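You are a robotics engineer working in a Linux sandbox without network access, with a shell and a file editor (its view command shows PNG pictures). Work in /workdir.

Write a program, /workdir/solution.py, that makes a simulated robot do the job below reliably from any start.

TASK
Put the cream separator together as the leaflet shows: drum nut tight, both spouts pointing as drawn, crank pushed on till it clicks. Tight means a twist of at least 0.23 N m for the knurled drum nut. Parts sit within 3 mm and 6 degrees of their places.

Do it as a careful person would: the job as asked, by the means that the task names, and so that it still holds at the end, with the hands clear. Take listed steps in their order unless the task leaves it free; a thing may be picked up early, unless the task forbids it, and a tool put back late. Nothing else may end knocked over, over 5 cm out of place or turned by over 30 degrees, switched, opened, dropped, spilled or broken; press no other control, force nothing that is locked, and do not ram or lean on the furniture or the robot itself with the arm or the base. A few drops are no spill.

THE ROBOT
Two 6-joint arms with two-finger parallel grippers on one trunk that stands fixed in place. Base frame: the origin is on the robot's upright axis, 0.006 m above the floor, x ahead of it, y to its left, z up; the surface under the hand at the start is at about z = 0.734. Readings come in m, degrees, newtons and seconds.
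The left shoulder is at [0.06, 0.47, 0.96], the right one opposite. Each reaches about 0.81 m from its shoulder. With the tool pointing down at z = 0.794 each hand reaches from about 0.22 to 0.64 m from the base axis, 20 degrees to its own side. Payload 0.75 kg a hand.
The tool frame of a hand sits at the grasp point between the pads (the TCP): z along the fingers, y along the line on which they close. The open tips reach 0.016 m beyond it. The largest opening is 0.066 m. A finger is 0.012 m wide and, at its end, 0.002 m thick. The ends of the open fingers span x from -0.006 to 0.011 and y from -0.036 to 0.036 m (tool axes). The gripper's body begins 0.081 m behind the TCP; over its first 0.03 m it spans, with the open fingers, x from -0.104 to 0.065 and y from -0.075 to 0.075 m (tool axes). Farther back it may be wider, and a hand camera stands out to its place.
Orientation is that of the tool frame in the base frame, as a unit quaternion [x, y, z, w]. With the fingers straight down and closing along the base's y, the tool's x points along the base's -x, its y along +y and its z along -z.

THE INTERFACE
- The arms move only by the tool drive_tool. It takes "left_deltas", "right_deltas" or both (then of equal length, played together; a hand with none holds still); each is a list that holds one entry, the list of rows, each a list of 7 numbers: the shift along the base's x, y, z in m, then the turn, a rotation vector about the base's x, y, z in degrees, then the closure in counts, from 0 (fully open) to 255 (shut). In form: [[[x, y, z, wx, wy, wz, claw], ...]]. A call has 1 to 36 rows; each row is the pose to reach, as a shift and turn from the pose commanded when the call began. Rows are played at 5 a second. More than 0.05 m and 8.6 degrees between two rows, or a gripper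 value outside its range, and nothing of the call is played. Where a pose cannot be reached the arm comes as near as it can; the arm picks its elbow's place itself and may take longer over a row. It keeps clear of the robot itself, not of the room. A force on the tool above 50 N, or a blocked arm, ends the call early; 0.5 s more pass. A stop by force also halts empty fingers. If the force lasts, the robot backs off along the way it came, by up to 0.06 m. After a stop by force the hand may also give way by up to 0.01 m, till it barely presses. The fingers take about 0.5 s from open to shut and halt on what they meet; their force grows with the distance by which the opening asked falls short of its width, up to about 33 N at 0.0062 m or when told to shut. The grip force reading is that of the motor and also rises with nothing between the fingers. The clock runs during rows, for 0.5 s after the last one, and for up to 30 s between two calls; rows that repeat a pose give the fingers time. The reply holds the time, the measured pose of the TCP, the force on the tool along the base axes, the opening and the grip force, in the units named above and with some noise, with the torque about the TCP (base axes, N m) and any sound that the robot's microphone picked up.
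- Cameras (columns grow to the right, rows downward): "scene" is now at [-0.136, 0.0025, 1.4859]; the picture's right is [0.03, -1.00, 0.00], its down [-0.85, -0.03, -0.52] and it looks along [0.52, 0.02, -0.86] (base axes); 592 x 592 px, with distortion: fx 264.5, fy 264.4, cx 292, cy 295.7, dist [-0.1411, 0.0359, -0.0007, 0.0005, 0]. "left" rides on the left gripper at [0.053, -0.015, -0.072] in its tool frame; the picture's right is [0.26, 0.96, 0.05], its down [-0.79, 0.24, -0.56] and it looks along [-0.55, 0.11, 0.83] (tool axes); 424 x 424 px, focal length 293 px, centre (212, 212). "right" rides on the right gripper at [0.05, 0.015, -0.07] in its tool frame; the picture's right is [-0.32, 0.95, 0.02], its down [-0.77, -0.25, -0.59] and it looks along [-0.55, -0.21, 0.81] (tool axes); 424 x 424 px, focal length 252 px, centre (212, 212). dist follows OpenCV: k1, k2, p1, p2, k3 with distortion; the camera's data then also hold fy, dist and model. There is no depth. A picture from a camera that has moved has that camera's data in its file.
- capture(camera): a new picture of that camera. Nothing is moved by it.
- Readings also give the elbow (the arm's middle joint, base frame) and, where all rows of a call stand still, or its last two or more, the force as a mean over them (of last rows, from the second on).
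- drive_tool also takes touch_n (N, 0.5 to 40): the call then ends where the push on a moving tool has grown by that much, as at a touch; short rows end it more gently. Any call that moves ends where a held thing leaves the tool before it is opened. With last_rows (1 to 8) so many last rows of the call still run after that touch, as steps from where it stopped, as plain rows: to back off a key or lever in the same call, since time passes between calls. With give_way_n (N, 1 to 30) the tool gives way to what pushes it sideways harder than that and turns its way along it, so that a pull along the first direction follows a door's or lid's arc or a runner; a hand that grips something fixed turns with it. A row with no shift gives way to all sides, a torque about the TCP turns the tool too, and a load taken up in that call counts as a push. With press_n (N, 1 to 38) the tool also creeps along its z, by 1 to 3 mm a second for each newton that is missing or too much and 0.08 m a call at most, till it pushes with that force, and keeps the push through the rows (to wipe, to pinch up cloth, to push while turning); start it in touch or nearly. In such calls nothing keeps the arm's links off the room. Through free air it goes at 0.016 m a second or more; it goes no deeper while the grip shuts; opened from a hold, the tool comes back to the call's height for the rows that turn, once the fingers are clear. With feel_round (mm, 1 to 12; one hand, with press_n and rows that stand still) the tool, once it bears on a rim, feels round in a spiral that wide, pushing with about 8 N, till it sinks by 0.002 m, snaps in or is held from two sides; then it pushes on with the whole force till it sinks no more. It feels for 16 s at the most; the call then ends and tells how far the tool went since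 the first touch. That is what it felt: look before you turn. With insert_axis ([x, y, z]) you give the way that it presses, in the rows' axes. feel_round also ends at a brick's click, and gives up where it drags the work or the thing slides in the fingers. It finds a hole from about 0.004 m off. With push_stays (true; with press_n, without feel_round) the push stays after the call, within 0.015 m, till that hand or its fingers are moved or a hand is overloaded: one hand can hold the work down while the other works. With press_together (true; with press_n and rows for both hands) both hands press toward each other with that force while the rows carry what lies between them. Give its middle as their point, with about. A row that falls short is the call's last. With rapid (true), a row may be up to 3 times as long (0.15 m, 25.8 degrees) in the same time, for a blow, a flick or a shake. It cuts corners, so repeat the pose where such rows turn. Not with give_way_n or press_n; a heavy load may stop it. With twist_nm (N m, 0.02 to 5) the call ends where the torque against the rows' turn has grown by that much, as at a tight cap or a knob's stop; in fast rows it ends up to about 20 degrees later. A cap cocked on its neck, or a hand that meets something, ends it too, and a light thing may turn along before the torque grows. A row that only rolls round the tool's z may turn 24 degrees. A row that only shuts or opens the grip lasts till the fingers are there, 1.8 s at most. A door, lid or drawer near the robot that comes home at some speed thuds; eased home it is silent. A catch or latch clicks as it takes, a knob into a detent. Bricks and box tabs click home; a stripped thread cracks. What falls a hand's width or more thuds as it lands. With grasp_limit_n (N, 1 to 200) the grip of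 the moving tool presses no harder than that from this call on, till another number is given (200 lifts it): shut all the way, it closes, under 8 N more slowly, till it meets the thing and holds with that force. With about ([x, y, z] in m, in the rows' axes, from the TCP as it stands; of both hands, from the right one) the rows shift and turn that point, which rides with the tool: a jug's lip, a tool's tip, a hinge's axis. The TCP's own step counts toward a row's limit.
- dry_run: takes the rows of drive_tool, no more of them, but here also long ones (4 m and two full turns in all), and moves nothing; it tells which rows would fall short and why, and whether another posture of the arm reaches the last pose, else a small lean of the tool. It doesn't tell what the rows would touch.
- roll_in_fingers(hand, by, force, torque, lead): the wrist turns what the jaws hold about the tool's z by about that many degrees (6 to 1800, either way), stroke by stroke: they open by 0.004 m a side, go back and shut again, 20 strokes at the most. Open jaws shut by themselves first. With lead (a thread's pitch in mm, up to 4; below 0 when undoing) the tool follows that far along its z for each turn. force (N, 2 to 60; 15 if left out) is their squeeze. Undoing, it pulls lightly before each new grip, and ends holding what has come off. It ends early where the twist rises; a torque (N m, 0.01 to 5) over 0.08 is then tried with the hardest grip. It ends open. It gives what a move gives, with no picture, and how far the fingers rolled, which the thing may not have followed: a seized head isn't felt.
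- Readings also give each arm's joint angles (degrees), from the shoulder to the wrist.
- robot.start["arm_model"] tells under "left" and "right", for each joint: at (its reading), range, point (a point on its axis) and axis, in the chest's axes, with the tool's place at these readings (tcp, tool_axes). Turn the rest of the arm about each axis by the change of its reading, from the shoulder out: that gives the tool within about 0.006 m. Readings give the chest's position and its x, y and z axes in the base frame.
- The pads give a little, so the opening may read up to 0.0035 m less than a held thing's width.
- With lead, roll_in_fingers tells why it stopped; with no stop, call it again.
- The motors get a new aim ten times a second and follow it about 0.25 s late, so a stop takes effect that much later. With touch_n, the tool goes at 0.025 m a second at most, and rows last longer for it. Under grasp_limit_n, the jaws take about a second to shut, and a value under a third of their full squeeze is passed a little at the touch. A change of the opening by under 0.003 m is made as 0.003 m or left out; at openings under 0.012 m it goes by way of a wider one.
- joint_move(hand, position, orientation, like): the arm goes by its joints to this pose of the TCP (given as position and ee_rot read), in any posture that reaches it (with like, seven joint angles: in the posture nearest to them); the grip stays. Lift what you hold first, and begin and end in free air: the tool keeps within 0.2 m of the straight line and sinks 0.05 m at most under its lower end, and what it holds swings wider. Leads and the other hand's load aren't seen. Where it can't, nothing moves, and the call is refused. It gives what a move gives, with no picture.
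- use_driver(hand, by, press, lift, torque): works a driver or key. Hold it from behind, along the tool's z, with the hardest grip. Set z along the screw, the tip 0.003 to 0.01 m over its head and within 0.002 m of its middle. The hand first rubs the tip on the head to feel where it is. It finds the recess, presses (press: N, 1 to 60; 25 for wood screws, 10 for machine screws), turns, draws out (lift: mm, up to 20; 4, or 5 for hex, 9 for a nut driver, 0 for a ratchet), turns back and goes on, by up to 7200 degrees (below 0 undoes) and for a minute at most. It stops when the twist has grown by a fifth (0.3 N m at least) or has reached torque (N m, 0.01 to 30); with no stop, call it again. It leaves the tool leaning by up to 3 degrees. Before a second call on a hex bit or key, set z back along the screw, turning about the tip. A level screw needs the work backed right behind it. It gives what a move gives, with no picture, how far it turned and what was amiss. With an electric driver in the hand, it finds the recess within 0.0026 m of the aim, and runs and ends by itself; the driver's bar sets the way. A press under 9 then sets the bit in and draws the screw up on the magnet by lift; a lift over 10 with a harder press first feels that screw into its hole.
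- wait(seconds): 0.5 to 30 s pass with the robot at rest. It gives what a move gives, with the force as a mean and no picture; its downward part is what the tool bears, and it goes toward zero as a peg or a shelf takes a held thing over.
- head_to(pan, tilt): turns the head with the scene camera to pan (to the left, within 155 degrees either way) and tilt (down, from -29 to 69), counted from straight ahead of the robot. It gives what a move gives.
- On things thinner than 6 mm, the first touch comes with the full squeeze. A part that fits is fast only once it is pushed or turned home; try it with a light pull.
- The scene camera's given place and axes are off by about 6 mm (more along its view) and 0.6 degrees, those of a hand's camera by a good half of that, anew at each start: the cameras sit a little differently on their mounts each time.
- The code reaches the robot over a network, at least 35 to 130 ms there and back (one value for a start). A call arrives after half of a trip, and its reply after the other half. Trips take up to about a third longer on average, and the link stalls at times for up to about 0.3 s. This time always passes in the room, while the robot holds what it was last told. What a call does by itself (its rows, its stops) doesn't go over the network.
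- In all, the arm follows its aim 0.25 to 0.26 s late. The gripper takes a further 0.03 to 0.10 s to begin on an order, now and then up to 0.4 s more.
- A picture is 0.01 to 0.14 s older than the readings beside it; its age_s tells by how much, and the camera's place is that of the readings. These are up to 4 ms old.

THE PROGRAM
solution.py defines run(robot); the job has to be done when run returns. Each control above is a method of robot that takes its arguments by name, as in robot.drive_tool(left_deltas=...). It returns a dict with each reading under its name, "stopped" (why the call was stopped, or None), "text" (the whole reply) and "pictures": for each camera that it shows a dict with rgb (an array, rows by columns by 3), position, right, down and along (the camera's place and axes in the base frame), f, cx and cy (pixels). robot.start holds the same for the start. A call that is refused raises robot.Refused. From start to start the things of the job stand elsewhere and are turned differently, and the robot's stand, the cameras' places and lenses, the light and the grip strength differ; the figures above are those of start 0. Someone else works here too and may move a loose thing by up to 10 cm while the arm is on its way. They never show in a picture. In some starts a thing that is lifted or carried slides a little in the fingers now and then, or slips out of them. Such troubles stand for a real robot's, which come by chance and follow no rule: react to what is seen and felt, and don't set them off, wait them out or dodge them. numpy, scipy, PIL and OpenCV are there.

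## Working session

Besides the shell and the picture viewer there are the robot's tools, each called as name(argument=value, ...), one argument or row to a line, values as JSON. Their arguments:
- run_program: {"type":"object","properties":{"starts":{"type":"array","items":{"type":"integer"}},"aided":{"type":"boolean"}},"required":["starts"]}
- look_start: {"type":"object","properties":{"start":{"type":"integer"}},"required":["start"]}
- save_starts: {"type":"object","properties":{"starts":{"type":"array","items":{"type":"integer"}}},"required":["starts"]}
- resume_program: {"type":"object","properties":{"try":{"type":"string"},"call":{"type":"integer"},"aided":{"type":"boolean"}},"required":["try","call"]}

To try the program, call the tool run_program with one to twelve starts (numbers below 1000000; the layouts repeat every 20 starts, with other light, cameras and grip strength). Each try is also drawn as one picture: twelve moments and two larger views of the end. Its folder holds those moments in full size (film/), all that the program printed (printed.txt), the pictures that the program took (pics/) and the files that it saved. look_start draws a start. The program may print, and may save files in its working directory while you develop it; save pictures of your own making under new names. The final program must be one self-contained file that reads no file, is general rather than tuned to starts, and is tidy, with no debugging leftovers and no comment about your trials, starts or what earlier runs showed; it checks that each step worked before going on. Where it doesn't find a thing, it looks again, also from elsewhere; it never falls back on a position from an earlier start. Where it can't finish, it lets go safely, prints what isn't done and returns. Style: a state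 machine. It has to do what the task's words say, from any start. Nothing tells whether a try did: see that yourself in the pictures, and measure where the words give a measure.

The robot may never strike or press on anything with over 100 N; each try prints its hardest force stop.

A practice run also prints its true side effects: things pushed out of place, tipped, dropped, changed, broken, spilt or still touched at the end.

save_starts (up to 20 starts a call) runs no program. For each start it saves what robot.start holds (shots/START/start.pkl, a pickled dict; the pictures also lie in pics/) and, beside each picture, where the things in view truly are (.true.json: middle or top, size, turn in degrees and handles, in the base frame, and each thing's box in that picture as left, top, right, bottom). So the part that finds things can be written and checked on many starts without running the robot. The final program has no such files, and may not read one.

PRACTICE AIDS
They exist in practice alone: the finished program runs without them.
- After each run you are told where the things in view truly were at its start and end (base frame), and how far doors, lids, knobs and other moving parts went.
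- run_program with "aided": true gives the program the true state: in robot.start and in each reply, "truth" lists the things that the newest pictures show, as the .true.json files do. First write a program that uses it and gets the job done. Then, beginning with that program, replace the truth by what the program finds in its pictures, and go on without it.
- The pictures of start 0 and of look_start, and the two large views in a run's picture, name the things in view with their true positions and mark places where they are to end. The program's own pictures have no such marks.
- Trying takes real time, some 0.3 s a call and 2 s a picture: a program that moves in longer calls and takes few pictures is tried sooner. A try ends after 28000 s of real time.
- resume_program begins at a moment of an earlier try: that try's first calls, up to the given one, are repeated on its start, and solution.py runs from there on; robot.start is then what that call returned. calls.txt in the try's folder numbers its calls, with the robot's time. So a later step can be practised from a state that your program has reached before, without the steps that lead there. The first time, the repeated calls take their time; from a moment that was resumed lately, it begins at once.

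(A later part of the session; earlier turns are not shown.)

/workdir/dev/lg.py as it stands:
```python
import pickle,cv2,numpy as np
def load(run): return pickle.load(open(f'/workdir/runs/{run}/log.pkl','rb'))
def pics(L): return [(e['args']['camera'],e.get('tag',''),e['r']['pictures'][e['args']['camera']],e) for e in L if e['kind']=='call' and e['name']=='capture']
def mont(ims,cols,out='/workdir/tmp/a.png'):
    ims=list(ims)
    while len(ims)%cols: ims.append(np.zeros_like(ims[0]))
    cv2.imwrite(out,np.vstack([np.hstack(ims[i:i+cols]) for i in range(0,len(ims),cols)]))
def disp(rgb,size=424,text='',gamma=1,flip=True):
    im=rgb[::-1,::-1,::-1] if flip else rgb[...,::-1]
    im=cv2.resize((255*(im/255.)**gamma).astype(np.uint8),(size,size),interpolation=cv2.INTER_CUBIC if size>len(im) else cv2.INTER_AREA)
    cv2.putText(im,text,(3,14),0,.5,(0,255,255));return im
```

run_program(
  starts=[200,201,202,203,205,206,208,209,217,218],
)

```text
start 200: the program ran to its end; ended at 1689 s after 924 calls; force stops 0; side effects: none; picture: runs/037_start200/film.png
truly, at the start (base frame, m): rubber sealing ring middle [0.438, -0.088, 0.748], turned -91.0 degrees; disc carrier middle [0.36, 0.129, 0.77], turned 91.0 degrees; cone disc middle [0.387, 0.512, 0.77], turned -84.0 degrees; cone disc middle [0.369, 0.421, 0.77], turned 137.0 degrees; cone disc middle [0.352, 0.329, 0.77], turned 3.0 degrees; cone disc middle [0.335, 0.237, 0.77], turned 117.0 degrees; cone disc middle [0.478, 0.495, 0.77], turned -18.0 degrees; cone disc middle [0.461, 0.403, 0.77], turned 150.0 degrees; cone disc middle [0.444, 0.312, 0.77], turned 107.0 degrees; cone disc middle [0.426, 0.22, 0.77], turned -35.0 degrees; brass top disc middle [0.638, 0.542,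 0.75], turned 89.0 degrees; drum cover middle [0.323, -0.02, 0.776], turned 165.0 degrees; white milk spout middle [0.612, -0.185, 0.772], turned -84.0 degrees; yellow cream spout middle [0.689, 0.121, 0.764], turned -102.0 degrees; float chamber middle [0.656, 0.329, 0.757], turned 38.0 degrees; red float middle [0.605, -0.039, 0.748], turned -45.0 degrees
truly, at the end (base frame, m): white milk spout middle [0.513, 0.092, 0.898], turned 177.0 degrees; yellow cream spout middle [0.465, 0.052, 0.958], turned -96.0 degrees; float chamber middle [0.511, 0.048, 1.004], turned -21.0 degrees; milk tank middle [0.51, 0.048, 1.068], turned -53.0 degrees; white tap plug middle [0.51, 0.047, 1.086], turned -68.0 degrees; crank handle middle [0.474, -0.072, 0.8], turned 174.0 degrees; drying board middle [0.407, 0.366, 0.759], turned -101.0 degrees
The separator is put together.
wall 2310 cpu 122 calls 924

start 201: the program ran to its end; ended at 1613 s after 869 calls; force stops 0; side effects: none; picture: runs/037_start201/film.png
truly, at the start (base frame, m): rubber sealing ring middle [0.455, -0.168, 0.763], turned -86.0 degrees; disc carrier middle [0.351, 0.022, 0.784], turned -1.0 degrees; cone disc middle [0.266, 0.483, 0.784], turned 70.0 degrees; cone disc middle [0.272, 0.393, 0.784], turned -45.0 degrees; cone disc middle [0.278, 0.302, 0.784], turned 138.0 degrees; cone disc middle [0.284, 0.212, 0.784], turned -77.0 degrees; cone disc middle [0.356, 0.489, 0.784], turned 146.0 degrees; cone disc middle [0.362, 0.399, 0.784], turned 120.0 degrees; cone disc middle [0.368, 0.309, 0.784], turned 93.0 degrees; cone disc middle [0.374, 0.218, 0.784], turned 135.0 degrees; brass top disc middle [0.324, 0.623, 0.765], turned 34.0 degrees; drum cover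 middle [0.386, -0.444, 0.79], turned 81.0 degrees; white milk spout middle [0.561, 0.238, 0.786], turned 89.0 degrees; yellow cream spout middle [0.653, -0.112, 0.778], turned 81.0 degrees; float chamber middle [0.531, 0.41, 0.771], turned -101.0 degrees; red float middle [0.339, -0.201, 0.762], turned -40.0 degrees
truly, at the end (base frame, m): white milk spout middle [0.497, 0.096, 0.908], turned -176.0 degrees; yellow cream spout middle [0.457, 0.048, 0.966], turned -86.0 degrees; float chamber middle [0.501, 0.051, 1.01], turned -71.0 degrees; milk tank middle [0.501, 0.051, 1.073], turned 88.0 degrees; white tap plug middle [0.502, 0.051, 1.09], turned -172.0 degrees; crank handle middle [0.483, -0.067, 0.816], turned -176.0 degrees; drying board middle [0.32, 0.35, 0.774], turned -86.0 degrees
The separator is put together.
wall 2195 cpu 105 calls 869

start 202: the program ran to its end; ended at 1710 s after 986 calls; force stops 0; side effects: none; picture: runs/037_start202/film.png
truly, at the start (base frame, m): rubber sealing ring middle [0.466, -0.163, 0.747], turned -102.0 degrees; disc carrier middle [0.457, -0.073, 0.766], turned 19.0 degrees; cone disc middle [0.409, 0.501, 0.766], turned -82.0 degrees; cone disc middle [0.389, 0.418, 0.766], turned 1.0 degrees; cone disc middle [0.369, 0.334, 0.766], turned -5.0 degrees; cone disc middle [0.348, 0.25, 0.766], turned 169.0 degrees; cone disc middle [0.493, 0.481, 0.766], turned -66.0 degrees; cone disc middle [0.473, 0.397, 0.766], turned 82.0 degrees; cone disc middle [0.452, 0.314, 0.766], turned -9.0 degrees; cone disc middle [0.432, 0.23, 0.766], turned 124.0 degrees; brass top disc middle [0.575, 0.587, 0.748], turned -106.0 degrees; drum cover middle [0.294, -0.14, 0.771], turned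 -50.0 degrees; white milk spout middle [0.637, -0.115, 0.767], turned -86.0 degrees; yellow cream spout middle [0.59, 0.223, 0.761], turned -154.0 degrees; float chamber middle [0.681, 0.404, 0.754], turned -138.0 degrees; red float middle [0.304, -0.007, 0.745], turned 68.0 degrees
truly, at the end (base frame, m): white milk spout middle [0.527, 0.094, 0.884], turned 165.0 degrees; yellow cream spout middle [0.474, 0.065, 0.939], turned -104.0 degrees; float chamber middle [0.516, 0.055, 0.982], turned 162.0 degrees; milk tank middle [0.516, 0.055, 1.041], turned 148.0 degrees; white tap plug middle [0.516, 0.053, 1.057], turned -85.0 degrees; crank handle middle [0.458, -0.049, 0.807], turned 167.0 degrees
The separator is put together.
wall 2311 cpu 101 calls 986

start 203: the program ran to its end; ended at 1845 s after 983 calls; force stops 0; side effects: none; picture: runs/037_start203/film.png
truly, at the start (base frame, m): rubber sealing ring middle [0.329, -0.338, 0.758], turned -106.0 degrees; disc carrier middle [0.367, -0.007, 0.778], turned -61.0 degrees; cone disc middle [0.312, 0.482, 0.778], turned 3.0 degrees; cone disc middle [0.317, 0.393, 0.778], turned -75.0 degrees; cone disc middle [0.322, 0.304, 0.778], turned 22.0 degrees; cone disc middle [0.327, 0.215, 0.778], turned 126.0 degrees; cone disc middle [0.401, 0.487, 0.778], turned -139.0 degrees; cone disc middle [0.406, 0.398, 0.778], turned -145.0 degrees; cone disc middle [0.411, 0.309, 0.778], turned -116.0 degrees; cone disc middle [0.416, 0.22, 0.778], turned -49.0 degrees; brass top disc middle [0.404, 0.117, 0.759], turned -163.0 degrees; drum cover middle [0.343, -0.106, 0.784], turned -62.0 degrees; white milk spout middle [0.669, -0.142, 0.78], turned 76.0 degrees; yellow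 cream spout middle [0.674, 0.125, 0.773], turned -88.0 degrees; float chamber middle [0.552, 0.319, 0.766], turned -53.0 degrees; red float middle [0.609, 0.442, 0.757], turned 109.0 degrees
truly, at the end (base frame, m): white milk spout middle [0.514, 0.067, 0.9], turned -174.0 degrees; yellow cream spout middle [0.477, 0.028, 0.958], turned -96.0 degrees; float chamber middle [0.52, 0.024, 1.002], turned -27.0 degrees; milk tank middle [0.52, 0.024, 1.063], turned 125.0 degrees; white tap plug middle [0.52, 0.025, 1.08], turned -107.0 degrees; crank handle middle [0.498, -0.094, 0.81], turned -178.0 degrees; ring rest middle [0.327, -0.344, 0.75], turned -98.0 degrees; drying board middle [0.364, 0.351, 0.768], turned -87.0 degrees
carry: stopped in row 7 (right hand): the held thing left the tool; the commanded pose is now the measured one
The separator is put together.
wall 2441 cpu 97 calls 983

start 205: the program ran to its end; ended at 1449 s after 788 calls; force stops 0; side effects: none; picture: runs/037_start205/film.png
truly, at the start (base frame, m): rubber sealing ring middle [0.453, -0.168, 0.753], turned -100.0 degrees; disc carrier middle [0.322, 0.101, 0.77], turned 7.0 degrees; cone disc middle [0.234, 0.454, 0.77], turned -55.0 degrees; cone disc middle [0.256, 0.375, 0.77], turned 20.0 degrees; cone disc middle [0.278, 0.295, 0.77], turned 130.0 degrees; cone disc middle [0.299, 0.216, 0.77], turned 59.0 degrees; cone disc middle [0.314, 0.476, 0.77], turned 16.0 degrees; cone disc middle [0.335, 0.397, 0.77], turned 66.0 degrees; cone disc middle [0.357, 0.317, 0.77], turned -83.0 degrees; cone disc middle [0.379, 0.238, 0.77], turned -179.0 degrees; brass top disc middle [0.295, 0.572, 0.753], turned 173.0 degrees; drum cover middle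 [0.366, 0.011, 0.776], turned -97.0 degrees; white milk spout middle [0.622, 0.122, 0.772], turned 31.0 degrees; yellow cream spout middle [0.609, -0.09, 0.765], turned 113.0 degrees; float chamber middle [0.506, 0.403, 0.759], turned -20.0 degrees; red float middle [0.434, -0.026, 0.751], turned 64.0 degrees
truly, at the end (base frame, m): drum cover middle [0.457, 0.082, 0.904], turned -96.0 degrees; white milk spout middle [0.454, 0.123, 0.883], turned -174.0 degrees; yellow cream spout middle [0.497, -0.073, 0.769], turned 121.0 degrees; float chamber middle [0.506, 0.403, 0.759], turned -20.0 degrees; red float middle [0.417, -0.021, 0.751], turned 47.0 degrees; milk tank middle [0.647, -0.348, 0.782], turned -72.0 degrees; white tap plug middle [0.287, -0.147, 0.795], turned 125.0 degrees; knurled drum nut middle [0.458, 0.083, 0.946], turned 32.0 degrees; crank handle middle [0.454, -0.328, 0.75], turned 156.0 degrees; ring rest middle [0.448, -0.169, 0.745], turned -93.0 degrees; leaflet middle [0.723, 0.535, 0.874], turned -83.0 degrees; plug holder middle [0.287, -0.147, 0.756], turned -92.0 degrees; drying board middle [0.306, 0.346, 0.761], turned -75.0 degrees
lift: stopped in row 9 (right hand): the held thing left the tool; the commanded pose is now the measured one
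lift: stopped in row 6 (left hand): the held thing left the tool; the commanded pose is now the measured one
carry: stopped in row 6 (right hand): the held thing left the tool; the commanded pose is now the measured one
carry: stopped in row 8 (right hand): the held thing left the tool; the commanded pose is now the measured one
wall 2010 cpu 104 calls 788

start 206: the program ran to its end; ended at 1553 s after 849 calls; force stops 0; side effects: none; picture: runs/037_start206/film.png
truly, at the start (base frame, m): rubber sealing ring middle [0.391, -0.095, 0.761], turned -82.0 degrees; disc carrier middle [0.333, 0.331, 0.779], turned -20.0 degrees; cone disc middle [0.242, 0.669, 0.779], turned 132.0 degrees; cone disc middle [0.241, 0.584, 0.779], turned -117.0 degrees; cone disc middle [0.24, 0.498, 0.779], turned -80.0 degrees; cone disc middle [0.239, 0.412, 0.779], turned 119.0 degrees; cone disc middle [0.328, 0.668, 0.779], turned 124.0 degrees; cone disc middle [0.327, 0.583, 0.779], turned -40.0 degrees; cone disc middle [0.326, 0.497, 0.779], turned 18.0 degrees; cone disc middle [0.325, 0.411, 0.779], turned -50.0 degrees; brass top disc middle [0.299, 0.826, 0.76], turned 175.0 degrees; drum cover middle [0.266, 0.236, 0.784], turned -174.0 degrees; white milk spout middle [0.622, 0.327, 0.78], turned -164.0 degrees; yellow cream spout middle [0.629, 0.056, 0.773], turned 68.0 degrees; float chamber middle [0.53, 0.515, 0.767], turned -82.0 degrees; red float middle [0.338, 0.176, 0.758], turned -11.0 degrees
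truly, at the end (base frame, m): white milk spout middle [0.467, 0.307, 0.896], turned -173.0 degrees; yellow cream spout middle [0.431, 0.261, 0.952], turned -83.0 degrees; float chamber middle [0.472, 0.267, 0.994], turned -114.0 degrees; milk tank middle [0.472, 0.267, 1.053], turned 178.0 degrees; white tap plug middle [0.473, 0.266, 1.069], turned -60.0 degrees; crank handle middle [0.467, 0.152, 0.805], turned -173.0 degrees; drying board middle [0.284, 0.54, 0.769], turned -91.0 degrees
lift: stopped in row 9 (left hand): the held thing left the tool; the commanded pose is now the measured one
The separator is put together.
wall 2144 cpu 112 calls 849

start 208: the program ran to its end; ended at 1757 s after 945 calls; force stops 0; side effects: none; picture: runs/037_start208/film.png
truly, at the start (base frame, m): rubber sealing ring middle [0.434, -0.209, 0.75], turned -97.0 degrees; disc carrier middle [0.325, 0.095, 0.77], turned 140.0 degrees; cone disc middle [0.397, 0.469, 0.77], turned 125.0 degrees; cone disc middle [0.382, 0.378, 0.77], turned -108.0 degrees; cone disc middle [0.368, 0.288, 0.77], turned -44.0 degrees; cone disc middle [0.353, 0.197, 0.77], turned 129.0 degrees; cone disc middle [0.487, 0.454, 0.77], turned -49.0 degrees; cone disc middle [0.473, 0.364, 0.77], turned 140.0 degrees; cone disc middle [0.458, 0.273, 0.77], turned -163.0 degrees; cone disc middle [0.444, 0.183, 0.77], turned 110.0 degrees; brass top disc middle [0.697, 0.603, 0.751], turned -161.0 degrees; drum cover middle [0.377, -0.041, 0.776], turned 137.0 degrees; white milk spout middle [0.609, -0.19, 0.772], turned 79.0 degrees; yellow cream spout middle [0.622, 0.241, 0.764], turned 66.0 degrees; float chamber middle [0.613, 0.465, 0.757], turned -12.0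 degrees; red float middle [0.415, 0.077, 0.748], turned 145.0 degrees
truly, at the end (base frame, m): white milk spout middle [0.516, 0.079, 0.896], turned 173.0 degrees; yellow cream spout middle [0.466, 0.041, 0.955], turned -96.0 degrees; float chamber middle [0.512, 0.036, 1.0], turned -8.0 degrees; milk tank middle [0.512, 0.035, 1.064], turned 132.0 degrees; white tap plug middle [0.511, 0.036, 1.082], turned 150.0 degrees; crank handle middle [0.48, -0.082, 0.797], turned 174.0 degrees
carry: stopped in row 3 (right hand): the held thing left the tool; the commanded pose is now the measured one
The separator is put together.
wall 2394 cpu 117 calls 945

start 209: the program ran to its end; ended at 1658 s after 896 calls; force stops 1, the hardest at 50 N; side effects: none; picture: runs/037_start209/film.png
truly, at the start (base frame, m): rubber sealing ring middle [0.521, -0.074, 0.748], turned 103.0 degrees; disc carrier middle [0.307, 0.09, 0.765], turned -60.0 degrees; cone disc middle [0.295, 0.522, 0.765], turned -47.0 degrees; cone disc middle [0.305, 0.439, 0.765], turned 84.0 degrees; cone disc middle [0.315, 0.357, 0.765], turned 81.0 degrees; cone disc middle [0.326, 0.275, 0.765], turned -20.0 degrees; cone disc middle [0.377, 0.532, 0.765], turned 72.0 degrees; cone disc middle [0.387, 0.45, 0.765], turned 149.0 degrees; cone disc middle [0.398, 0.367, 0.765], turned 25.0 degrees; cone disc middle [0.408, 0.285, 0.765], turned 63.0 degrees; brass top disc middle [0.4, 0.182, 0.748], turned 31.0 degrees; drum cover middle [0.331, -0.17, 0.77], turned 13.0 degrees; white milk spout middle [0.581, 0.249, 0.767], turned -161.0 degrees; yellow cream spout middle [0.669, -0.018, 0.76], turned 113.0 degrees; float chamber middle [0.531, 0.5,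 0.754], turned -80.0 degrees; red float middle [0.484, 0.605, 0.745], turned 98.0 degrees
truly, at the end (base frame, m): white milk spout middle [0.506, 0.129, 0.879], turned 180.0 degrees; yellow cream spout middle [0.466, 0.091, 0.933], turned -92.0 degrees; float chamber middle [0.506, 0.089, 0.973], turned -87.0 degrees; milk tank middle [0.506, 0.088, 1.031], turned -39.0 degrees; white tap plug middle [0.507, 0.089, 1.046], turned -178.0 degrees; crank handle middle [0.484, -0.02, 0.794], turned -179.0 degrees; drying board middle [0.351, 0.403, 0.756], turned -83.0 degrees
tighten: stopped in row 23 (left hand): the force on the tool passed its limit at 50 N (the readings are from after the stop); the commanded pose is now the measured one
The separator is put together.
wall 2268 cpu 96 calls 896

start 217: the program ran to its end; ended at 1718 s after 933 calls; force stops 0; side effects: none; picture: runs/037_start217/film.png
truly, at the start (base frame, m): rubber sealing ring middle [0.47, -0.257, 0.749], turned 48.0 degrees; disc carrier middle [0.353, 0.026, 0.769], turned -73.0 degrees; cone disc middle [0.416, 0.411, 0.768], turned -162.0 degrees; cone disc middle [0.401, 0.324, 0.768], turned 44.0 degrees; cone disc middle [0.386, 0.238, 0.768], turned 129.0 degrees; cone disc middle [0.37, 0.151, 0.768], turned -35.0 degrees; cone disc middle [0.503, 0.396, 0.768], turned 81.0 degrees; cone disc middle [0.488, 0.309, 0.768], turned -112.0 degrees; cone disc middle [0.473, 0.222, 0.768], turned -39.0 degrees; cone disc middle [0.457, 0.135, 0.768], turned -47.0 degrees; brass top disc middle [0.703, 0.473, 0.75], turned -57.0 degrees; drum cover middle [0.342, -0.158, 0.774], turned -118.0 degrees; white milk spout middle [0.691, -0.265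, 0.77], turned 89.0 degrees; yellow cream spout middle [0.662, 0.114, 0.763], turned -113.0 degrees; float chamber middle [0.699, 0.311, 0.756], turned 101.0 degrees; red float middle [0.373, -0.077, 0.747], turned -61.0 degrees
truly, at the end (base frame, m): white milk spout middle [0.564, -0.019, 0.889], turned 173.0 degrees; yellow cream spout middle [0.516, -0.056, 0.947], turned -98.0 degrees; float chamber middle [0.559, -0.062, 0.99], turned 44.0 degrees; milk tank middle [0.559, -0.061, 1.051], turned -18.0 degrees; white tap plug middle [0.559, -0.061, 1.068], turned 36.0 degrees; crank handle middle [0.51, -0.172, 0.813], turned 173.0 degrees
The separator is put together.
wall 2303 cpu 99 calls 933

start 218: the program ran to its end; ended at 1563 s after 861 calls; force stops 0; side effects: none; picture: runs/037_start218/film.png
truly, at the start (base frame, m): rubber sealing ring middle [0.442, -0.123, 0.746], turned -76.0 degrees; disc carrier middle [0.282, 0.15, 0.764], turned -94.0 degrees; cone disc middle [0.357, 0.528, 0.763], turned -54.0 degrees; cone disc middle [0.355, 0.447, 0.763], turned 63.0 degrees; cone disc middle [0.354, 0.365, 0.763], turned 120.0 degrees; cone disc middle [0.352, 0.284, 0.763], turned 87.0 degrees; cone disc middle [0.438, 0.527, 0.763], turned 151.0 degrees; cone disc middle [0.437, 0.445, 0.763], turned 50.0 degrees; cone disc middle [0.435, 0.364, 0.763], turned 122.0 degrees; cone disc middle [0.434, 0.282, 0.763], turned 119.0 degrees; brass top disc middle [0.41, 0.672, 0.746], turned 132.0 degrees; drum cover middle [0.383, -0.012, 0.769], turned 96.0 degrees; white milk spout middle [0.611, -0.119, 0.765], turned 73.0 degrees; yellow cream spout middle [0.639, 0.059, 0.759], turned -63.0 degrees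; float chamber middle [0.571, 0.404, 0.752], turned -135.0 degrees; red float middle [0.363, 0.12, 0.744], turned -110.0 degrees
truly, at the end (base frame, m): white milk spout middle [0.485, 0.126, 0.875], turned 178.0 degrees; yellow cream spout middle [0.444, 0.087, 0.928], turned -91.0 degrees; float chamber middle [0.484, 0.086, 0.968], turned -139.0 degrees; milk tank middle [0.485, 0.085, 1.025], turned 97.0 degrees; white tap plug middle [0.484, 0.085, 1.041], turned 5.0 degrees; crank handle middle [0.466, -0.021, 0.788], turned 180.0 degrees; drying board middle [0.395, 0.405, 0.754], turned -91.0 degrees
The separator is put together.
wall 2235 cpu 93 calls 861
```

```bash
cd /workdir && cat o.sh; grep -v "miss \[" runs/037_start203/out.txt | awk '/CHOOSE 13/,0' | cut -c1-190 | grep -v "^\[.*\(GRASP\|LIFT\|CARRY\|ALIGN\)" | head -90; grep bearings runs/037_start203/out.txt
```

```text
#!/bin/bash
# o.sh RUN:START n0 n1 [m] : log lines between these calls (m: with misses)
python - "$@" <<'PY'
import sys,re,glob
r=sys.argv[1].replace(':','_start');n0,n1=int(sys.argv[2]),int(sys.argv[3]);m=len(sys.argv)>4;n=0;pre=''
for l in open(glob.glob(f'/workdir/runs/{r}/out.txt')[0]):
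    k=re.match(r'\s*\[(\d+)\]',l)
    if k:n=int(k.group(1))
    if not n0<=n<=n1 or('] miss' in l and not m):continue
    l=re.sub(r'np.float64|cpu \d+| T \[.*' if '] miss' in l else r'np.float64|cpu \d+','',l);l=re.sub(r'(\.\d\d)\d{4,}',r'\1',l);l=re.sub(r'\s+',' ',l).strip().replace('[ ','[').replace(' ]',']')
    k=re.match(r'\[(\d+)\] ([A-Z_]+) ',l)
    if k: pre+=(l if k.group(2)=='CHOOSE' else '%s %s'%k.groups())+' ';continue
    if '] stop {' in l or '>> stops so far' in l: continue
    print(pre+l[:220]);pre=''
print(pre)
PY
[665] CHOOSE 13 milk spout  cpu 78
   plan 4.23 right lean 61 q [ 46. -17.  43. -66.  74. 108.] [ 35. -33.  51.  62.  32. -78.]
[665] APPROACH 13 milk spout  cpu 78
   track milk spout [669] merit 78 57 78 77 77 76 moved [ 6.6 -2.9 -3. ] [ 0.  -0.   1.1] on body 
   [677] stop {'text': '', 'stopped': 'stopped in row 7 (right hand): the held thing left the tool; the commanded pose is now the measured one'}
carry: stopped in row 7 (right hand): the held thing left the tool; the commanded pose is now the measured one
[677] RECOVER 13 milk spout  cpu 79
[681] CHOOSE 13 milk spout  cpu 79
[681] SEARCH 13 milk spout  cpu 79
   find milk spout 80 [0.632, -0.215]
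[689] CHOOSE 13 milk spout  cpu 80
   plan 0.66 right lean 15 q [ 22. -30.  49. -11.  60.  37.] [ 56. -35.  60.   5.  53. -24.]
[689] APPROACH 13 milk spout  cpu 80
   track milk spout [691] merit 65 52 65 65 moved [-1.7  0.6 -1.2] [-0.  -0.  -0.3] on body 
   track milk spout [702] merit 68 39 67 67 65 68 moved [ 0.6  4.6 -0.5] [-0.6  0.3 -3. ] on body [-211.6   13.5   43. ]
[702] LOWER 13 milk spout  cpu 81
[709] RELEASE 13 milk spout  cpu 81
[712] CHOOSE 13 milk spout  cpu 81
   plan 0.56 left lean 42 q [-45. -45.  89. -67.  32. 100.] [-41. -47.  65.  16.  32. -24.]
[712] APPROACH 13 milk spout  cpu 81
   track milk spout [715] merit 71 66 71 71 71 71 moved [-1.1 -5.2 -0.9] [-0.   0.   2.5] on body 
   track milk spout [730, 729] merit 66 58 65 65 65 65 moved [ 3.   0.7 -0.4] [ 0.5 -0.2  4.7] on body [  1.4   3.9 249.6]
[730] LOWER 13 milk spout  cpu 82
   track milk spout [735, 736] merit 66 66 66 66 65 moved [-0.8 -0.6 -0.2] [ 0.   0.2 -0.1] on body [ -1.   -1.6 141.5]
[746] RELEASE 13 milk spout  cpu 83
[749] VERIFY 13 milk spout  cpu 83
   track milk spout [750, 751] merit 74 71 74 74 71 72 42 moved [-1.2 -1.2  0.3] [-0.   0.2 -0.7] on body [ -1.3  -1.1 120.2]
[751] CHOOSE 14 cream spout  cpu 83
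   plan 1.60 left lean 49 q [-27. -14.  34.  32.  27. -42.] [-48. -51.  66.  44.  44. -65.]
[751] APPROACH 14 cream spout  cpu 84
   track cream spout [753] merit 76 76 76 moved [ 0.7 -0.8 -0.2] [ 0. -0. -0.] on body 
   track cream spout [767, 766] merit 71 66 67 68 67 67 moved [-2.2 -1.3  1.6] [-1.3  0.1 -5.4] on body [ -0.2   0.6 250.9]
[767] LOWER 14 cream spout  cpu 84
   track cream spout [772, 773] merit 75 73 75 moved [-0.   0.2  0.1] [-0.2 -0.3  0.9] on body [ -1.1   0.5 206.2]
[781] RELEASE 14 cream spout  cpu 85
[784] VERIFY 14 cream spout  cpu 85
   track cream spout [785, 786] merit 75 72 75 75 73 13 moved [-1.1 -1.2  0.1] [0.1 0.1 3.7] on body [ -1.1  -1.2 184.4]
   track cream spout [785, 786, 788] merit 75 72 75 75 75 25 moved [-1.3 -0.9 -0. ] [-0.   0.1  2.7] on body [ -1.3  -0.8 184.3]
[788] CHOOSE 15 chamber  cpu 86
   plan 0.65 left lean 35 q [ -3. -40.  83. -52.  30.  84.] [-43. -47.  46.  16.  60. -29.]
[788] APPROACH 15 chamber  cpu 86
   track chamber [790] merit 75 75 75 moved [ 0.1 -1.8 -0.9] [ 0. -0.  0.] on body 
   track chamber [802, 801] merit 70 70 61 moved [0.1 0.6 0.4] [ 0.7  0.  -0. ] on body [  1.7   1.5 262.7]
[802] LOWER 15 chamber  cpu 87
[810] RELEASE 15 chamber  cpu 87
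[813] VERIFY 15 chamber  cpu 87
   track chamber [814, 815] merit 74 72 72 34 moved [-0.4 -0.4 -0.4] [-0.   0.1 -0. ] on body [ -0.4  -0.4 234. ]
[815] CHOOSE 16 float  cpu 87
   plan 1.35 left lean 42 q [ -13.  -36.   83.   69.   32. -106.] [-44. -48.  52.   0.  44.  -1.]
[815] APPROACH 16 float  cpu 88
   track float [817] merit 75 75 75 moved [ 0.2  0.9 -0.3] [0. 0. 0.] on body 
   track float [829, 828] merit 76 72 76 moved [ 0.1 -0.1  0.5] [-0.2 -0.1  0.5] on body [ -2.1  -0.9 300.1]
[829] LOWER 16 float  cpu 89
   track float [834, 835] merit 73 56 74 moved [ 0.7 -1.3 -1.5] [ 0.2 -0.4 -0.3] on body [  0.6  -0.8 262.4]
[840] RELEASE 16 float  cpu 89
[843] VERIFY 16 float  cpu 89
   track float [844, 845] merit 78 77 77 12 moved [-1.1  0.9 -0.6] [ 0.3 -0.7  0. ] on body [ -1.1   0.9 238.1]
[845] CHOOSE 17 tank  cpu 89
   plan 1.19 right lean 49 q [ 28. -26.  52. -53.  75.  97.] [ 48. -52.  45.  25.  54. -47.]
[845] APPROACH 17 tank  cpu 89
   track tank [847] merit 69 53 65 66 69 69 moved [ 2.8 -0.4 -0.3] [-0.  0. -0.] on body 
   track tank [860, 859] merit 75 67 74 71 68 70 moved [3.4 5.4 3.3] [-1.2 -3.   1.8] on body [  1.4   6.2 301.7]
[860] LOWER 17 tank  cpu 90
[872] RELEASE 17 tank  cpu 91
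[875] VERIFY 17 tank  cpu 91
   track tank [876, 877] merit 82 63 81 82 80 80 32 moved [ 2.8 -1.7  2.6] [-1.8 -2.7  0. ] on body [  2.7  -1.8 272.9]
   track tank [876, 877, 879] merit 80 40 79 79 79 79 41 moved [ 3.1 -3.7  2.1] [-2.5 -2.9  0. ] on body [  3.   -3.8 272.4]
   track tank [876, 877, 879, 881] merit 80 41 79 79 78 78 56 moved [ 2.7 -3.6  2.4] [-2.4 -3.  -0. ] on body [  2.5  -3.6 272.6]
[881] CHOOSE 17 tank  cpu 92
   plan 0.48 left lean 43 q [-47. -60.  56. -19.  51.  41.] [-45. -58.  51. -23.  60.  47.]
[881] APPROACH 17 tank  cpu 92
   track tank [894, 893] merit 75 56 73 72 73 60 moved [ 3.7 -3.7  4.6] [ 0.6 -2.9 -0. ] on body [  0.8  -2.5 301. ]
[894] LOWER 17 tank  cpu 93
[903] RELEASE 17 tank  cpu 93
[906] VERIFY 17 tank  cpu 93
   track tank [907, 908] merit 76 70 75 75 72 71 42 moved [ 0.   0.3 -1. ] [-0.1  0.1 -0. ] on body [  0.    0.2 269.3]
[908] CHOOSE 18 plug  cpu 93
   plan 3.32 right lean -60 q [  8. -62. 129.  89.  58.  23.] [ 44. -49.  43.  18.  40. 156.]
[908] APPROACH 18 plug  cpu 93
   track plug [910] merit 69 69 69 moved [ 1.  -0.4 -0. ] [-0.  0. -0.] on body 
   track plug [923, 922] merit 70 70 70 70 70 moved [ 0.   1.4 -0.2] [0.6 0.2 0. ] on body [ -0.3   1.7 327.6]
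[923] LOWER 18 plug  cpu 94
[929] PRESS 18 plug  cpu 94
   [930] press {'force': 4, 'at': array([  0.7,  -1.1, 298.5]), 'off': array([ 0.5, -1. , -0. ]), 'turn': 0.1}
   [931] press {'force': 5, 'at': array([  0.6,  -0.9, 292.8]), 'off': array([ 0.5, -0.4,  0. ]), 'turn': 0.3}
   [932] press {'force': 2, 'at': array([  1.1,  -0.3, 290.4]), 'off': array([0.9, 0.3, 0. ]), 'turn': 0.3}
   [933] press {'force': 2, 'at': array([  1. ,  -0.2, 289.5]), 'off': array([ 0.5,  0.1, -0. ]), 'turn': 0.3}
   [934] press {'force': 4, 'at': array([  0.7,   0.4, 284.3]), 'off': array([0.4, 0.8, 0. ]), 'turn': 0.3}
   [935] press {'force': 2, 'at': array([  0.3,   0.1, 281.5]), 'off': array([0.1, 0.5, 0. ]), 'turn': 0.2}
   [936] press {'force': 2, 'at': array([  0.7,   0.6, 279.5]), 'off': array([ 0.1,  0.5, -0. ]), 'turn': 0.3}
   [62] bearings {'a': array([ 89.8, 180. ]), 'b': array([ 89.2, 178.7])}
```

```bash
cd /workdir && cat dev/rp.py; cat tv.py | head -60; ./o.sh 037:203 845 990 m | cut -c1-150
```

```text
import sys,glob,time,json,os,pickle,re
os.environ['OPENBLAS_NUM_THREADS']='1'
sys.path.insert(0,'/workdir/dev')
from lg import mont,disp
for _f in sorted(glob.glob('/workdir/src/*.py'))+['/workdir/dev/harness.py']: exec(compile(open(_f).read(),_f,'exec'))
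class Run:
    def __init__(s,name):
        s.dir=sorted(glob.glob('/workdir/runs/'+name.replace(':','_start')))[-1];s.L=pickle.load(open(s.dir+'/log.pkl','rb'))
        s.calls={e['n']:e for e in s.L if e['kind']=='call'};caps=[n for n,e in s.calls.items() if e['name']=='capture']
        fs=sorted((f for f in glob.glob(s.dir+'/pics/*.png')),key=lambda f:int(os.path.basename(f).split('_')[0]));s.files=dict(zip(caps[::-1],fs[::-1]))
    def rgb(s,n): return cv2.imread(s.files[n])[...,::-1].copy()
    def of(s,kind): return [e for e in s.L if e['kind']==kind]
    def reply(s,n):
        r=dict(s.calls[n]['r'])
        if n in s.files: r['pictures']={c:dict(p,rgb=s.rgb(n)) for c,p in r['pictures'].items()}
        return r
    def job(s,n,robot=None):
        e=[e for e in s.of('state') if e['n']<=n][-1];j=_loads(e['snap'],robot);globals()['_JOB']=j;return j
    def view(s,n,job):
        side=s.calls[n]['args']['camera'];a=job.arms[side=='right'];m=max(k for k in s.calls if k<n and k not in s.files)
        for b in job.arms: b.read(s.reply(m))
        p=s.reply(n)['pictures'][side];_RGB[id(p['rgb'])]=(n,p['rgb']);v=View(a,p);o=job.planner.other(a);v.blank(*o.spheres(o.q,o.opening));return v
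    def truth(s,n,name=''):
        return [t for t in s.calls[n]['r'].get('truth',[]) if name in t['name']]
def tile(run,e,vd,size=400,zoom=1.,every=True):
    v=View.__new__(View);v.rgb=run.rgb(vd['n']);v.size=np.array(v.rgb.shape[1::-1]);v.pose=Pose(vd['p'],vd['R']);v.focal=vd['f'];v.centre=vd['c'];v.free=np.unpackbits(vd['free'])[:v.rgb[...,0].size].reshape(v.rgb.shape[:2])>0
    p=Part(e['part'][0],Pose(*e['part'][1:]),e['scale']);others=[Part(k,Pose(a,R),1 if k=='leaflet' else e['scale']) for k,a,R,pl in e['parts']]
    return paint(v,p,others,size,zoom,'%d %s %s %d'%(vd['n'],vd['side'][0],p.kind,max(e['merits'])*100),every)
def paint(v,p,others,size=400,zoom=1.,text='',every=True):
    half=np.clip((max(p.solids[0].radius,.06 if p.kind=='crank' else 0)*1.3+.025)*v.focal/max(v.pose.local(p.middle)[2],.03)/zoom,20,212);c=np.clip(v.project(p.middle),half,424-half);k=size/2/half
    M=np.array([[-k,0,size/2+k*c[0]],[0,-k,size/2+k*c[1]]]);im=cv2.warpAffine((255*(v.rgb[...,::-1]/255.)**.8).astype(np.uint8),M,(size,size),flags=cv2.INTER_CUBIC)
    for ps,col in((others,(255,0,255)),([p],(0,255,0))) if every else ():
        if ps:
          for u in v.outline(ps,others+[p],spacing=max(2.5,7/k**.6))[1]@M[:,:2].T+M[:,2]: cv2.circle(im,tuple(map(int,np.round(u*16))),10,col,-1,cv2.LINE_AA,4)
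    cv2.putText(im,text,(3,14),0,.5,(0,255,255));return im
def layout(n): return _loads(open('/workdir/dev/w/%s.pkl'%n,'rb').read())
def topview(w,text='',k=360):
    im=np.full((int(.8*k),int(1.5*k),3),255,np.uint8);P=lambda p:np.c_[(.75-p[:,1])*k,(.98-p[:,0])*k].round().astype(int)
    col={'ring':(0,0,255),'carrier':(255,0,0),'top disc':(0,140,160),'cover':(80,80,80),'milk spout':(200,200,0),'cream spout':(0,220,255),'chamber':(0,160,0),'float':(255,0,255),'body':(0,0,150),'nut':(0,100,255),'plug':(150,0,100),'crank':(0,0,0)}
    for a in w.arms:
        for r in(.6,.7,.78): cv2.circle(im,P(a.shoulder[None])[0].tolist(),int(r*k),(230,210,210))
    for p in w.parts:
        for u in P(p.surface(.005)): cv2.circle(im,u.tolist(),1,col.get(p.kind,(190,190,190)),-1)
    cv2.rectangle(im,(0,0),im.shape[1::-1],0);cv2.putText(im,text,(4,16),0,.55,0);return im
#!/usr/bin/env python
"""tv.py cols size [-z zoom] [-b] run n n ... run n ... : draws the tracks that ended at these calls"""
import sys;sys.path.insert(0,'/workdir/dev')
from rp import *
ims=[];A=sys.argv[3:];zoom=1;every=True
while A:
    a=A.pop(0)
    if a=='-z': zoom=float(A.pop(0))
    elif a=='-b': every=not every
    elif ':' in a: R=Run(a)
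    elif a[0]=='p': ims.append(disp(R.rgb(int(a[1:])),int(sys.argv[2]),a,.8,R.calls[int(a[1:])]['args']['camera']!='scene'))
    else:
        e=[e for e in R.of('track') if e['n']<=int(a)][-1];ims+=[tile(R,e,v,int(sys.argv[2]),zoom,every) for v in e['views']]
mont(ims,int(sys.argv[1]))
[845] CHOOSE 17 tank plan 1.19 right lean 49 q [28. -26. 52. -53. 75. 97.] [48. -52. 45. 25. 54. -47.]
845 APPROACH track tank [847] merit 69 53 65 66 69 69 moved [2.8 -0.4 -0.3] [-0. 0. -0.] on body
847 GRASP [849] miss [-0.5 0.1 -1.7] 0.1deg open 16.6 F [-2.6 -0.1 3.2]
[850] miss [-0.2 -1. -1.] 0.8deg open 16.6 F [-8.3 -1.7 3.3]
[851] miss [0.4 -0.6 1.] 0.7deg open 16.6 F [-3.4 -0.4 3.7]
[852] miss [-0.2 1. 0.3] 0.4deg open 16.6 F [3.8 1.6 4.5]
853 LIFT 854 CARRY 857 ALIGN track tank [860, 859] merit 75 67 74 71 68 70 moved [3.4 5.4 3.3] [-1.2 -3. 1.8] on body [1.4 6.2 301.7]
860 LOWER [861] miss [-0.5 0.4 0.2] 0.4deg open 3.8 F [24.4 -3.3 8.2]
[862] miss [-0.5 0.7 2.1] 0.3deg open 3.8 F [23.6 -2.7 7.]
[863] miss [0.4 -1.9 -2.2] 0.3deg open 3.8 F [22.4 -3.3 4.7]
[864] miss [-0.2 -1.1 -0.6] 0.5deg open 3.8 F [19.9 -2.1 3.5]
[865] miss [0.3 -0.5 0.3] 0.2deg open 3.8 F [23.4 -4.5 6.4]
[866] miss [-0.1 0.4 -0.4] 0.3deg open 3.8 F [24. -4.4 5.9]
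[867] miss [0.5 -0.2 3.4] 0.2deg open 3.8 F [23. -1.6 6.8]
[868] miss [-0.1 -0. 2.2] 0.3deg open 3.8 F [16.5 -2.2 3.4]
[869] miss [-0.5 0.5 1.3] 0.4deg open 3.8 F [21.8 -3.9 6.5]
[870] miss [-0.8 0.3 3.5] 0.8deg open 3.8 F [10.7 -0.4 1.4]
[871] miss [-1.9 1.1 1.4] 0.9deg open 3.8 F [19.5 -0.7 8.3]
[872] miss [-2.2 0.3 1.5] 0.9deg open 3.8 F [19.5 -1.4 6.8]
872 RELEASE 875 VERIFY track tank [876, 877] merit 82 63 81 82 80 80 32 moved [2.8 -1.7 2.6] [-1.8 -2.7 0.] on body [2.7 -1.8 272.9]
track tank [876, 877, 879] merit 80 40 79 79 79 79 41 moved [3.1 -3.7 2.1] [-2.5 -2.9 0.] on body [3. -3.8 272.4]
track tank [876, 877, 879, 881] merit 80 41 79 79 78 78 56 moved [2.7 -3.6 2.4] [-2.4 -3. -0.] on body [2.5 -3.6 272.6]
[881] CHOOSE 17 tank plan 0.48 left lean 43 q [-47. -60. 56. -19. 51. 41.] [-45. -58. 51. -23. 60. 47.]
881 APPROACH 882 GRASP [884] miss [-1.3 0.6 -1.4] 0.3deg open 16.0 F [-13.6 -1.1 -6.1]
[885] miss [-0.1 -1. 1.1] 0.3deg open 16.0 F [-12.8 0. -4.3]
[886] miss [1.2 0.8 -0.7] 0.3deg open 16.0 F [-16.5 -0.3 -7.2]
[887] miss [-0.8 -1.2 -0.3] 0.3deg open 16.0 F [-14.5 -0.3 -3.9]
[888] miss [0.6 -0. 1.] 0.3deg open 16.0 F [-10.2 -0.8 -2.3]
889 LIFT 890 CARRY 891 ALIGN track tank [894, 893] merit 75 56 73 72 73 60 moved [3.7 -3.7 4.6] [0.6 -2.9 -0.] on body [0.8 -2.5 301.]
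894 LOWER [895] miss [0.7 -0.2 -0.] 0.2deg open 3.8 F [3. -0.6 2.7]
[896] miss [0.2 -0.1 -1.7] 0.5deg open 3.8 F [19.7 2.2 5.1]
[897] miss [-0. 0.2 -0.6] 0.3deg open 3.8 F [22.5 3.3 7.7]
[898] miss [0.5 0.3 1.2] 0.4deg open 3.8 F [21.4 3.6 7.5]
[899] miss [-2.9 0.3 -1.8] 1.0deg open 3.8 F [-3.6 -0. -8.4]
[900] miss [0.4 -0.3 1.] 0.4deg open 3.8 F [21.1 3.3 7.1]
[901] miss [0.6 -0.3 -0.3] 0.2deg open 3.8 F [21.2 3.1 6.1]
[902] miss [0.3 0.3 -1.5] 0.3deg open 3.8 F [21.7 4.1 7.]
[903] miss [-0.3 0.1 0.5] 0.2deg open 3.8 F [21.9 3.5 7.3]
903 RELEASE 906 VERIFY track tank [907, 908] merit 76 70 75 75 72 71 42 moved [0. 0.3 -1.] [-0.1 0.1 -0.] on body [0. 0.2 269.3]
[908] CHOOSE 18 plug plan 3.32 right lean -60 q [8. -62. 129. 89. 58. 23.] [44. -49. 43. 18. 40. 156.]
908 APPROACH track plug [910] merit 69 69 69 moved [1. -0.4 -0.] [-0. 0. -0.] on body
910 GRASP [912] miss [-3. 2.2 -1.3] 0.6deg open 37.8 F [-6.3 2.6 4.2]
[913] miss [-0.5 -0.5 -0.6] 0.3deg open 37.8 F [-7.1 2.4 5.]
[914] miss [0. -0.2 -0.3] 0.2deg open 37.8 F [-7.3 1.9 4.4]
[915] miss [-0.3 -0.6 0.6] 0.4deg open 37.8 F [-7.2 1.1 5.2]
916 LIFT 917 CARRY 920 ALIGN track plug [923, 922] merit 70 70 70 70 70 moved [0. 1.4 -0.2] [0.6 0.2 0.] on body [-0.3 1.7 327.6]
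923 LOWER [924] miss [-0.7 0.7 -1.2] 0.3deg open 22.7 F [28.1 -2.1 11.3]
[925] miss [0.7 0.8 0.2] 0.2deg open 22.7 F [27.6 -0.8 10.9]
[926] miss [0.5 -0.2 -0.4] 0.2deg open 22.7 F [27.1 -0.7 9.3]
[927] miss [-0. -0.3 -0.3] 0.3deg open 22.7 F [26.6 -2.5 9.7]
[928] miss [-0.4 0.7 -0.6] 0.3deg open 22.7 F [26. -1.2 8.7]
[929] miss [-0.5 -0.8 1.4] 0.1deg open 22.7 F [13.7 -1.5 2.1]
929 PRESS [930] press {'force': 4, 'at': array([0.7, -1.1, 298.5]), 'off': array([0.5, -1. , -0.]), 'turn': 0.1}
[931] press {'force': 5, 'at': array([0.6, -0.9, 292.8]), 'off': array([0.5, -0.4, 0.]), 'turn': 0.3}
[932] press {'force': 2, 'at': array([1.1, -0.3, 290.4]), 'off': array([0.9, 0.3, 0.]), 'turn': 0.3}
[933] press {'force': 2, 'at': array([1. , -0.2, 289.5]), 'off': array([0.5, 0.1, -0.]), 'turn': 0.3}
[934] press {'force': 4, 'at': array([0.7, 0.4, 284.3]), 'off': array([0.4, 0.8, 0.]), 'turn': 0.3}
[935] press {'force': 2, 'at': array([0.3, 0.1, 281.5]), 'off': array([0.1, 0.5, 0.]), 'turn': 0.2}
[936] press {'force': 2, 'at': array([0.7, 0.6, 279.5]), 'off': array([0.1, 0.5, -0.]), 'turn': 0.3}
937 RELEASE 942 VERIFY track plug [943, 944] merit 61 61 61 61 61 61 28 23 26 24 21 moved [0.1 1. -0.7] [0. -0.2 0.] on body [0.2 1. 278.8]
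[944] CHOOSE 19 crank plan 0.36 right lean -165 q [42. -36. 73. -11. 41. 30.] [57. -33. 77. -93. 48. 123.]
944 APPROACH track crank [947] merit 75 75 75 moved [-0.1 0.7 0.3] [0. -0. 0.1] on body
947 GRASP [949] miss [0.4 -1. -0.3] 0.3deg open 20.8 F [-12.5 -0. 3.]
[950] miss [-0.2 0.6 0.1] 0.4deg open 20.8 F [-14. -0.3 3.8]
[951] miss [1.2 -0.1 0.4] 0.4deg open 20.8 F [-10.9 0.1 4.5]
[952] miss [-0.5 -0.2 -0.2] 0.4deg open 20.8 F [-13.7 -0.3 3.]
953 LIFT 954 CARRY 955 ALIGN track crank [958, 957] merit 65 65 65 65 65 65 moved [0.1 0.5 0.6] [0.6 -0.2 0.6] on body [-0.9 -111.8 93.3]
958 LOWER [959] miss [-1.9 -1.2 -0.8] 0.5deg open 7.4 F [-11.8 -4.2 3.6]
[960] miss [0.4 -0.5 0.8] 0.3deg open 7.4 F [-13.4 -3. 3.8]
[961] miss [0.1 -0.9 0.9] 0.3deg open 7.4 F [-12.2 -2.9 3.1]
[962] miss [-0. 1.2 -0.4] 0.2deg open 7.4 F [-13.1 -4.1 3.3]
[963] miss [-0.6 0.5 -0.5] 0.2deg open 7.4 F [-10.2 -2.1 4.]
[964] miss [0.8 0. 0.6] 0.2deg open 7.4 F [-13.4 -3.6 3.]
[965] miss [-1. -1.8 0.3] 0.6deg open 7.4 F [-16.4 -4.6 5.9]
[966] miss [-0.7 -1.6 -0.] 0.9deg open 7.4 F [-13.1 -0.6 5.5]
966 PRESS [967] press {'force': 4, 'at': array([0.7, -86.7, 93.8]), 'off': array([0.4, 0.6, -0.6]), 'turn': 1.1}
[968] press {'force': 6, 'at': array([0.7, -86.5, 93.8]), 'off': array([0.4, 0.4, -0.6]), 'turn': 0.9}
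[969] press {'force': 9, 'at': array([-2. , -79.3, 94.7]), 'off': array([-1.6, -0.7, 0.4]), 'turn': 1.3}
[970] press {'force': 4, 'at': array([-1.8, -74.4, 94.5]), 'off': array([-1.5, -0.5, 0.2]), 'turn': 1.0}
[971] press {'force': 2, 'at': array([-0.4, -74.2, 93.9]), 'off': array([-0.5, 0.1, -0.4]), 'turn': 0.3}
[972] press {'force': 5, 'at': array([-0.3, -74.1, 93.7]), 'off': array([-0.5, 0.2, -0.5]), 'turn': 0.5}
[973] press {'force': 8, 'at': array([-0.3, -74. , 93.7]), 'off': array([-0.5, 0.2, -0.5]), 'turn': 0.6}
[974] >> heard: snap
[974] press {'force': 10, 'at': array([-0.5, -72.9, 93.8]), 'off': array([-0.6, -0. , -0.3]), 'turn': 0.5}
975 RELEASE 978 VERIFY track crank [979, 980] merit 77 76 76 76 76 76 17 6 moved [-2.2 -0.3 0.] [0.9 -0.9 0.2] on body [-2.2 -74.6 94.3]
[980] CHOOSE 20 - 980 FINISH 983 REPORT The separator is put together.
wall 2441 calls 983
```

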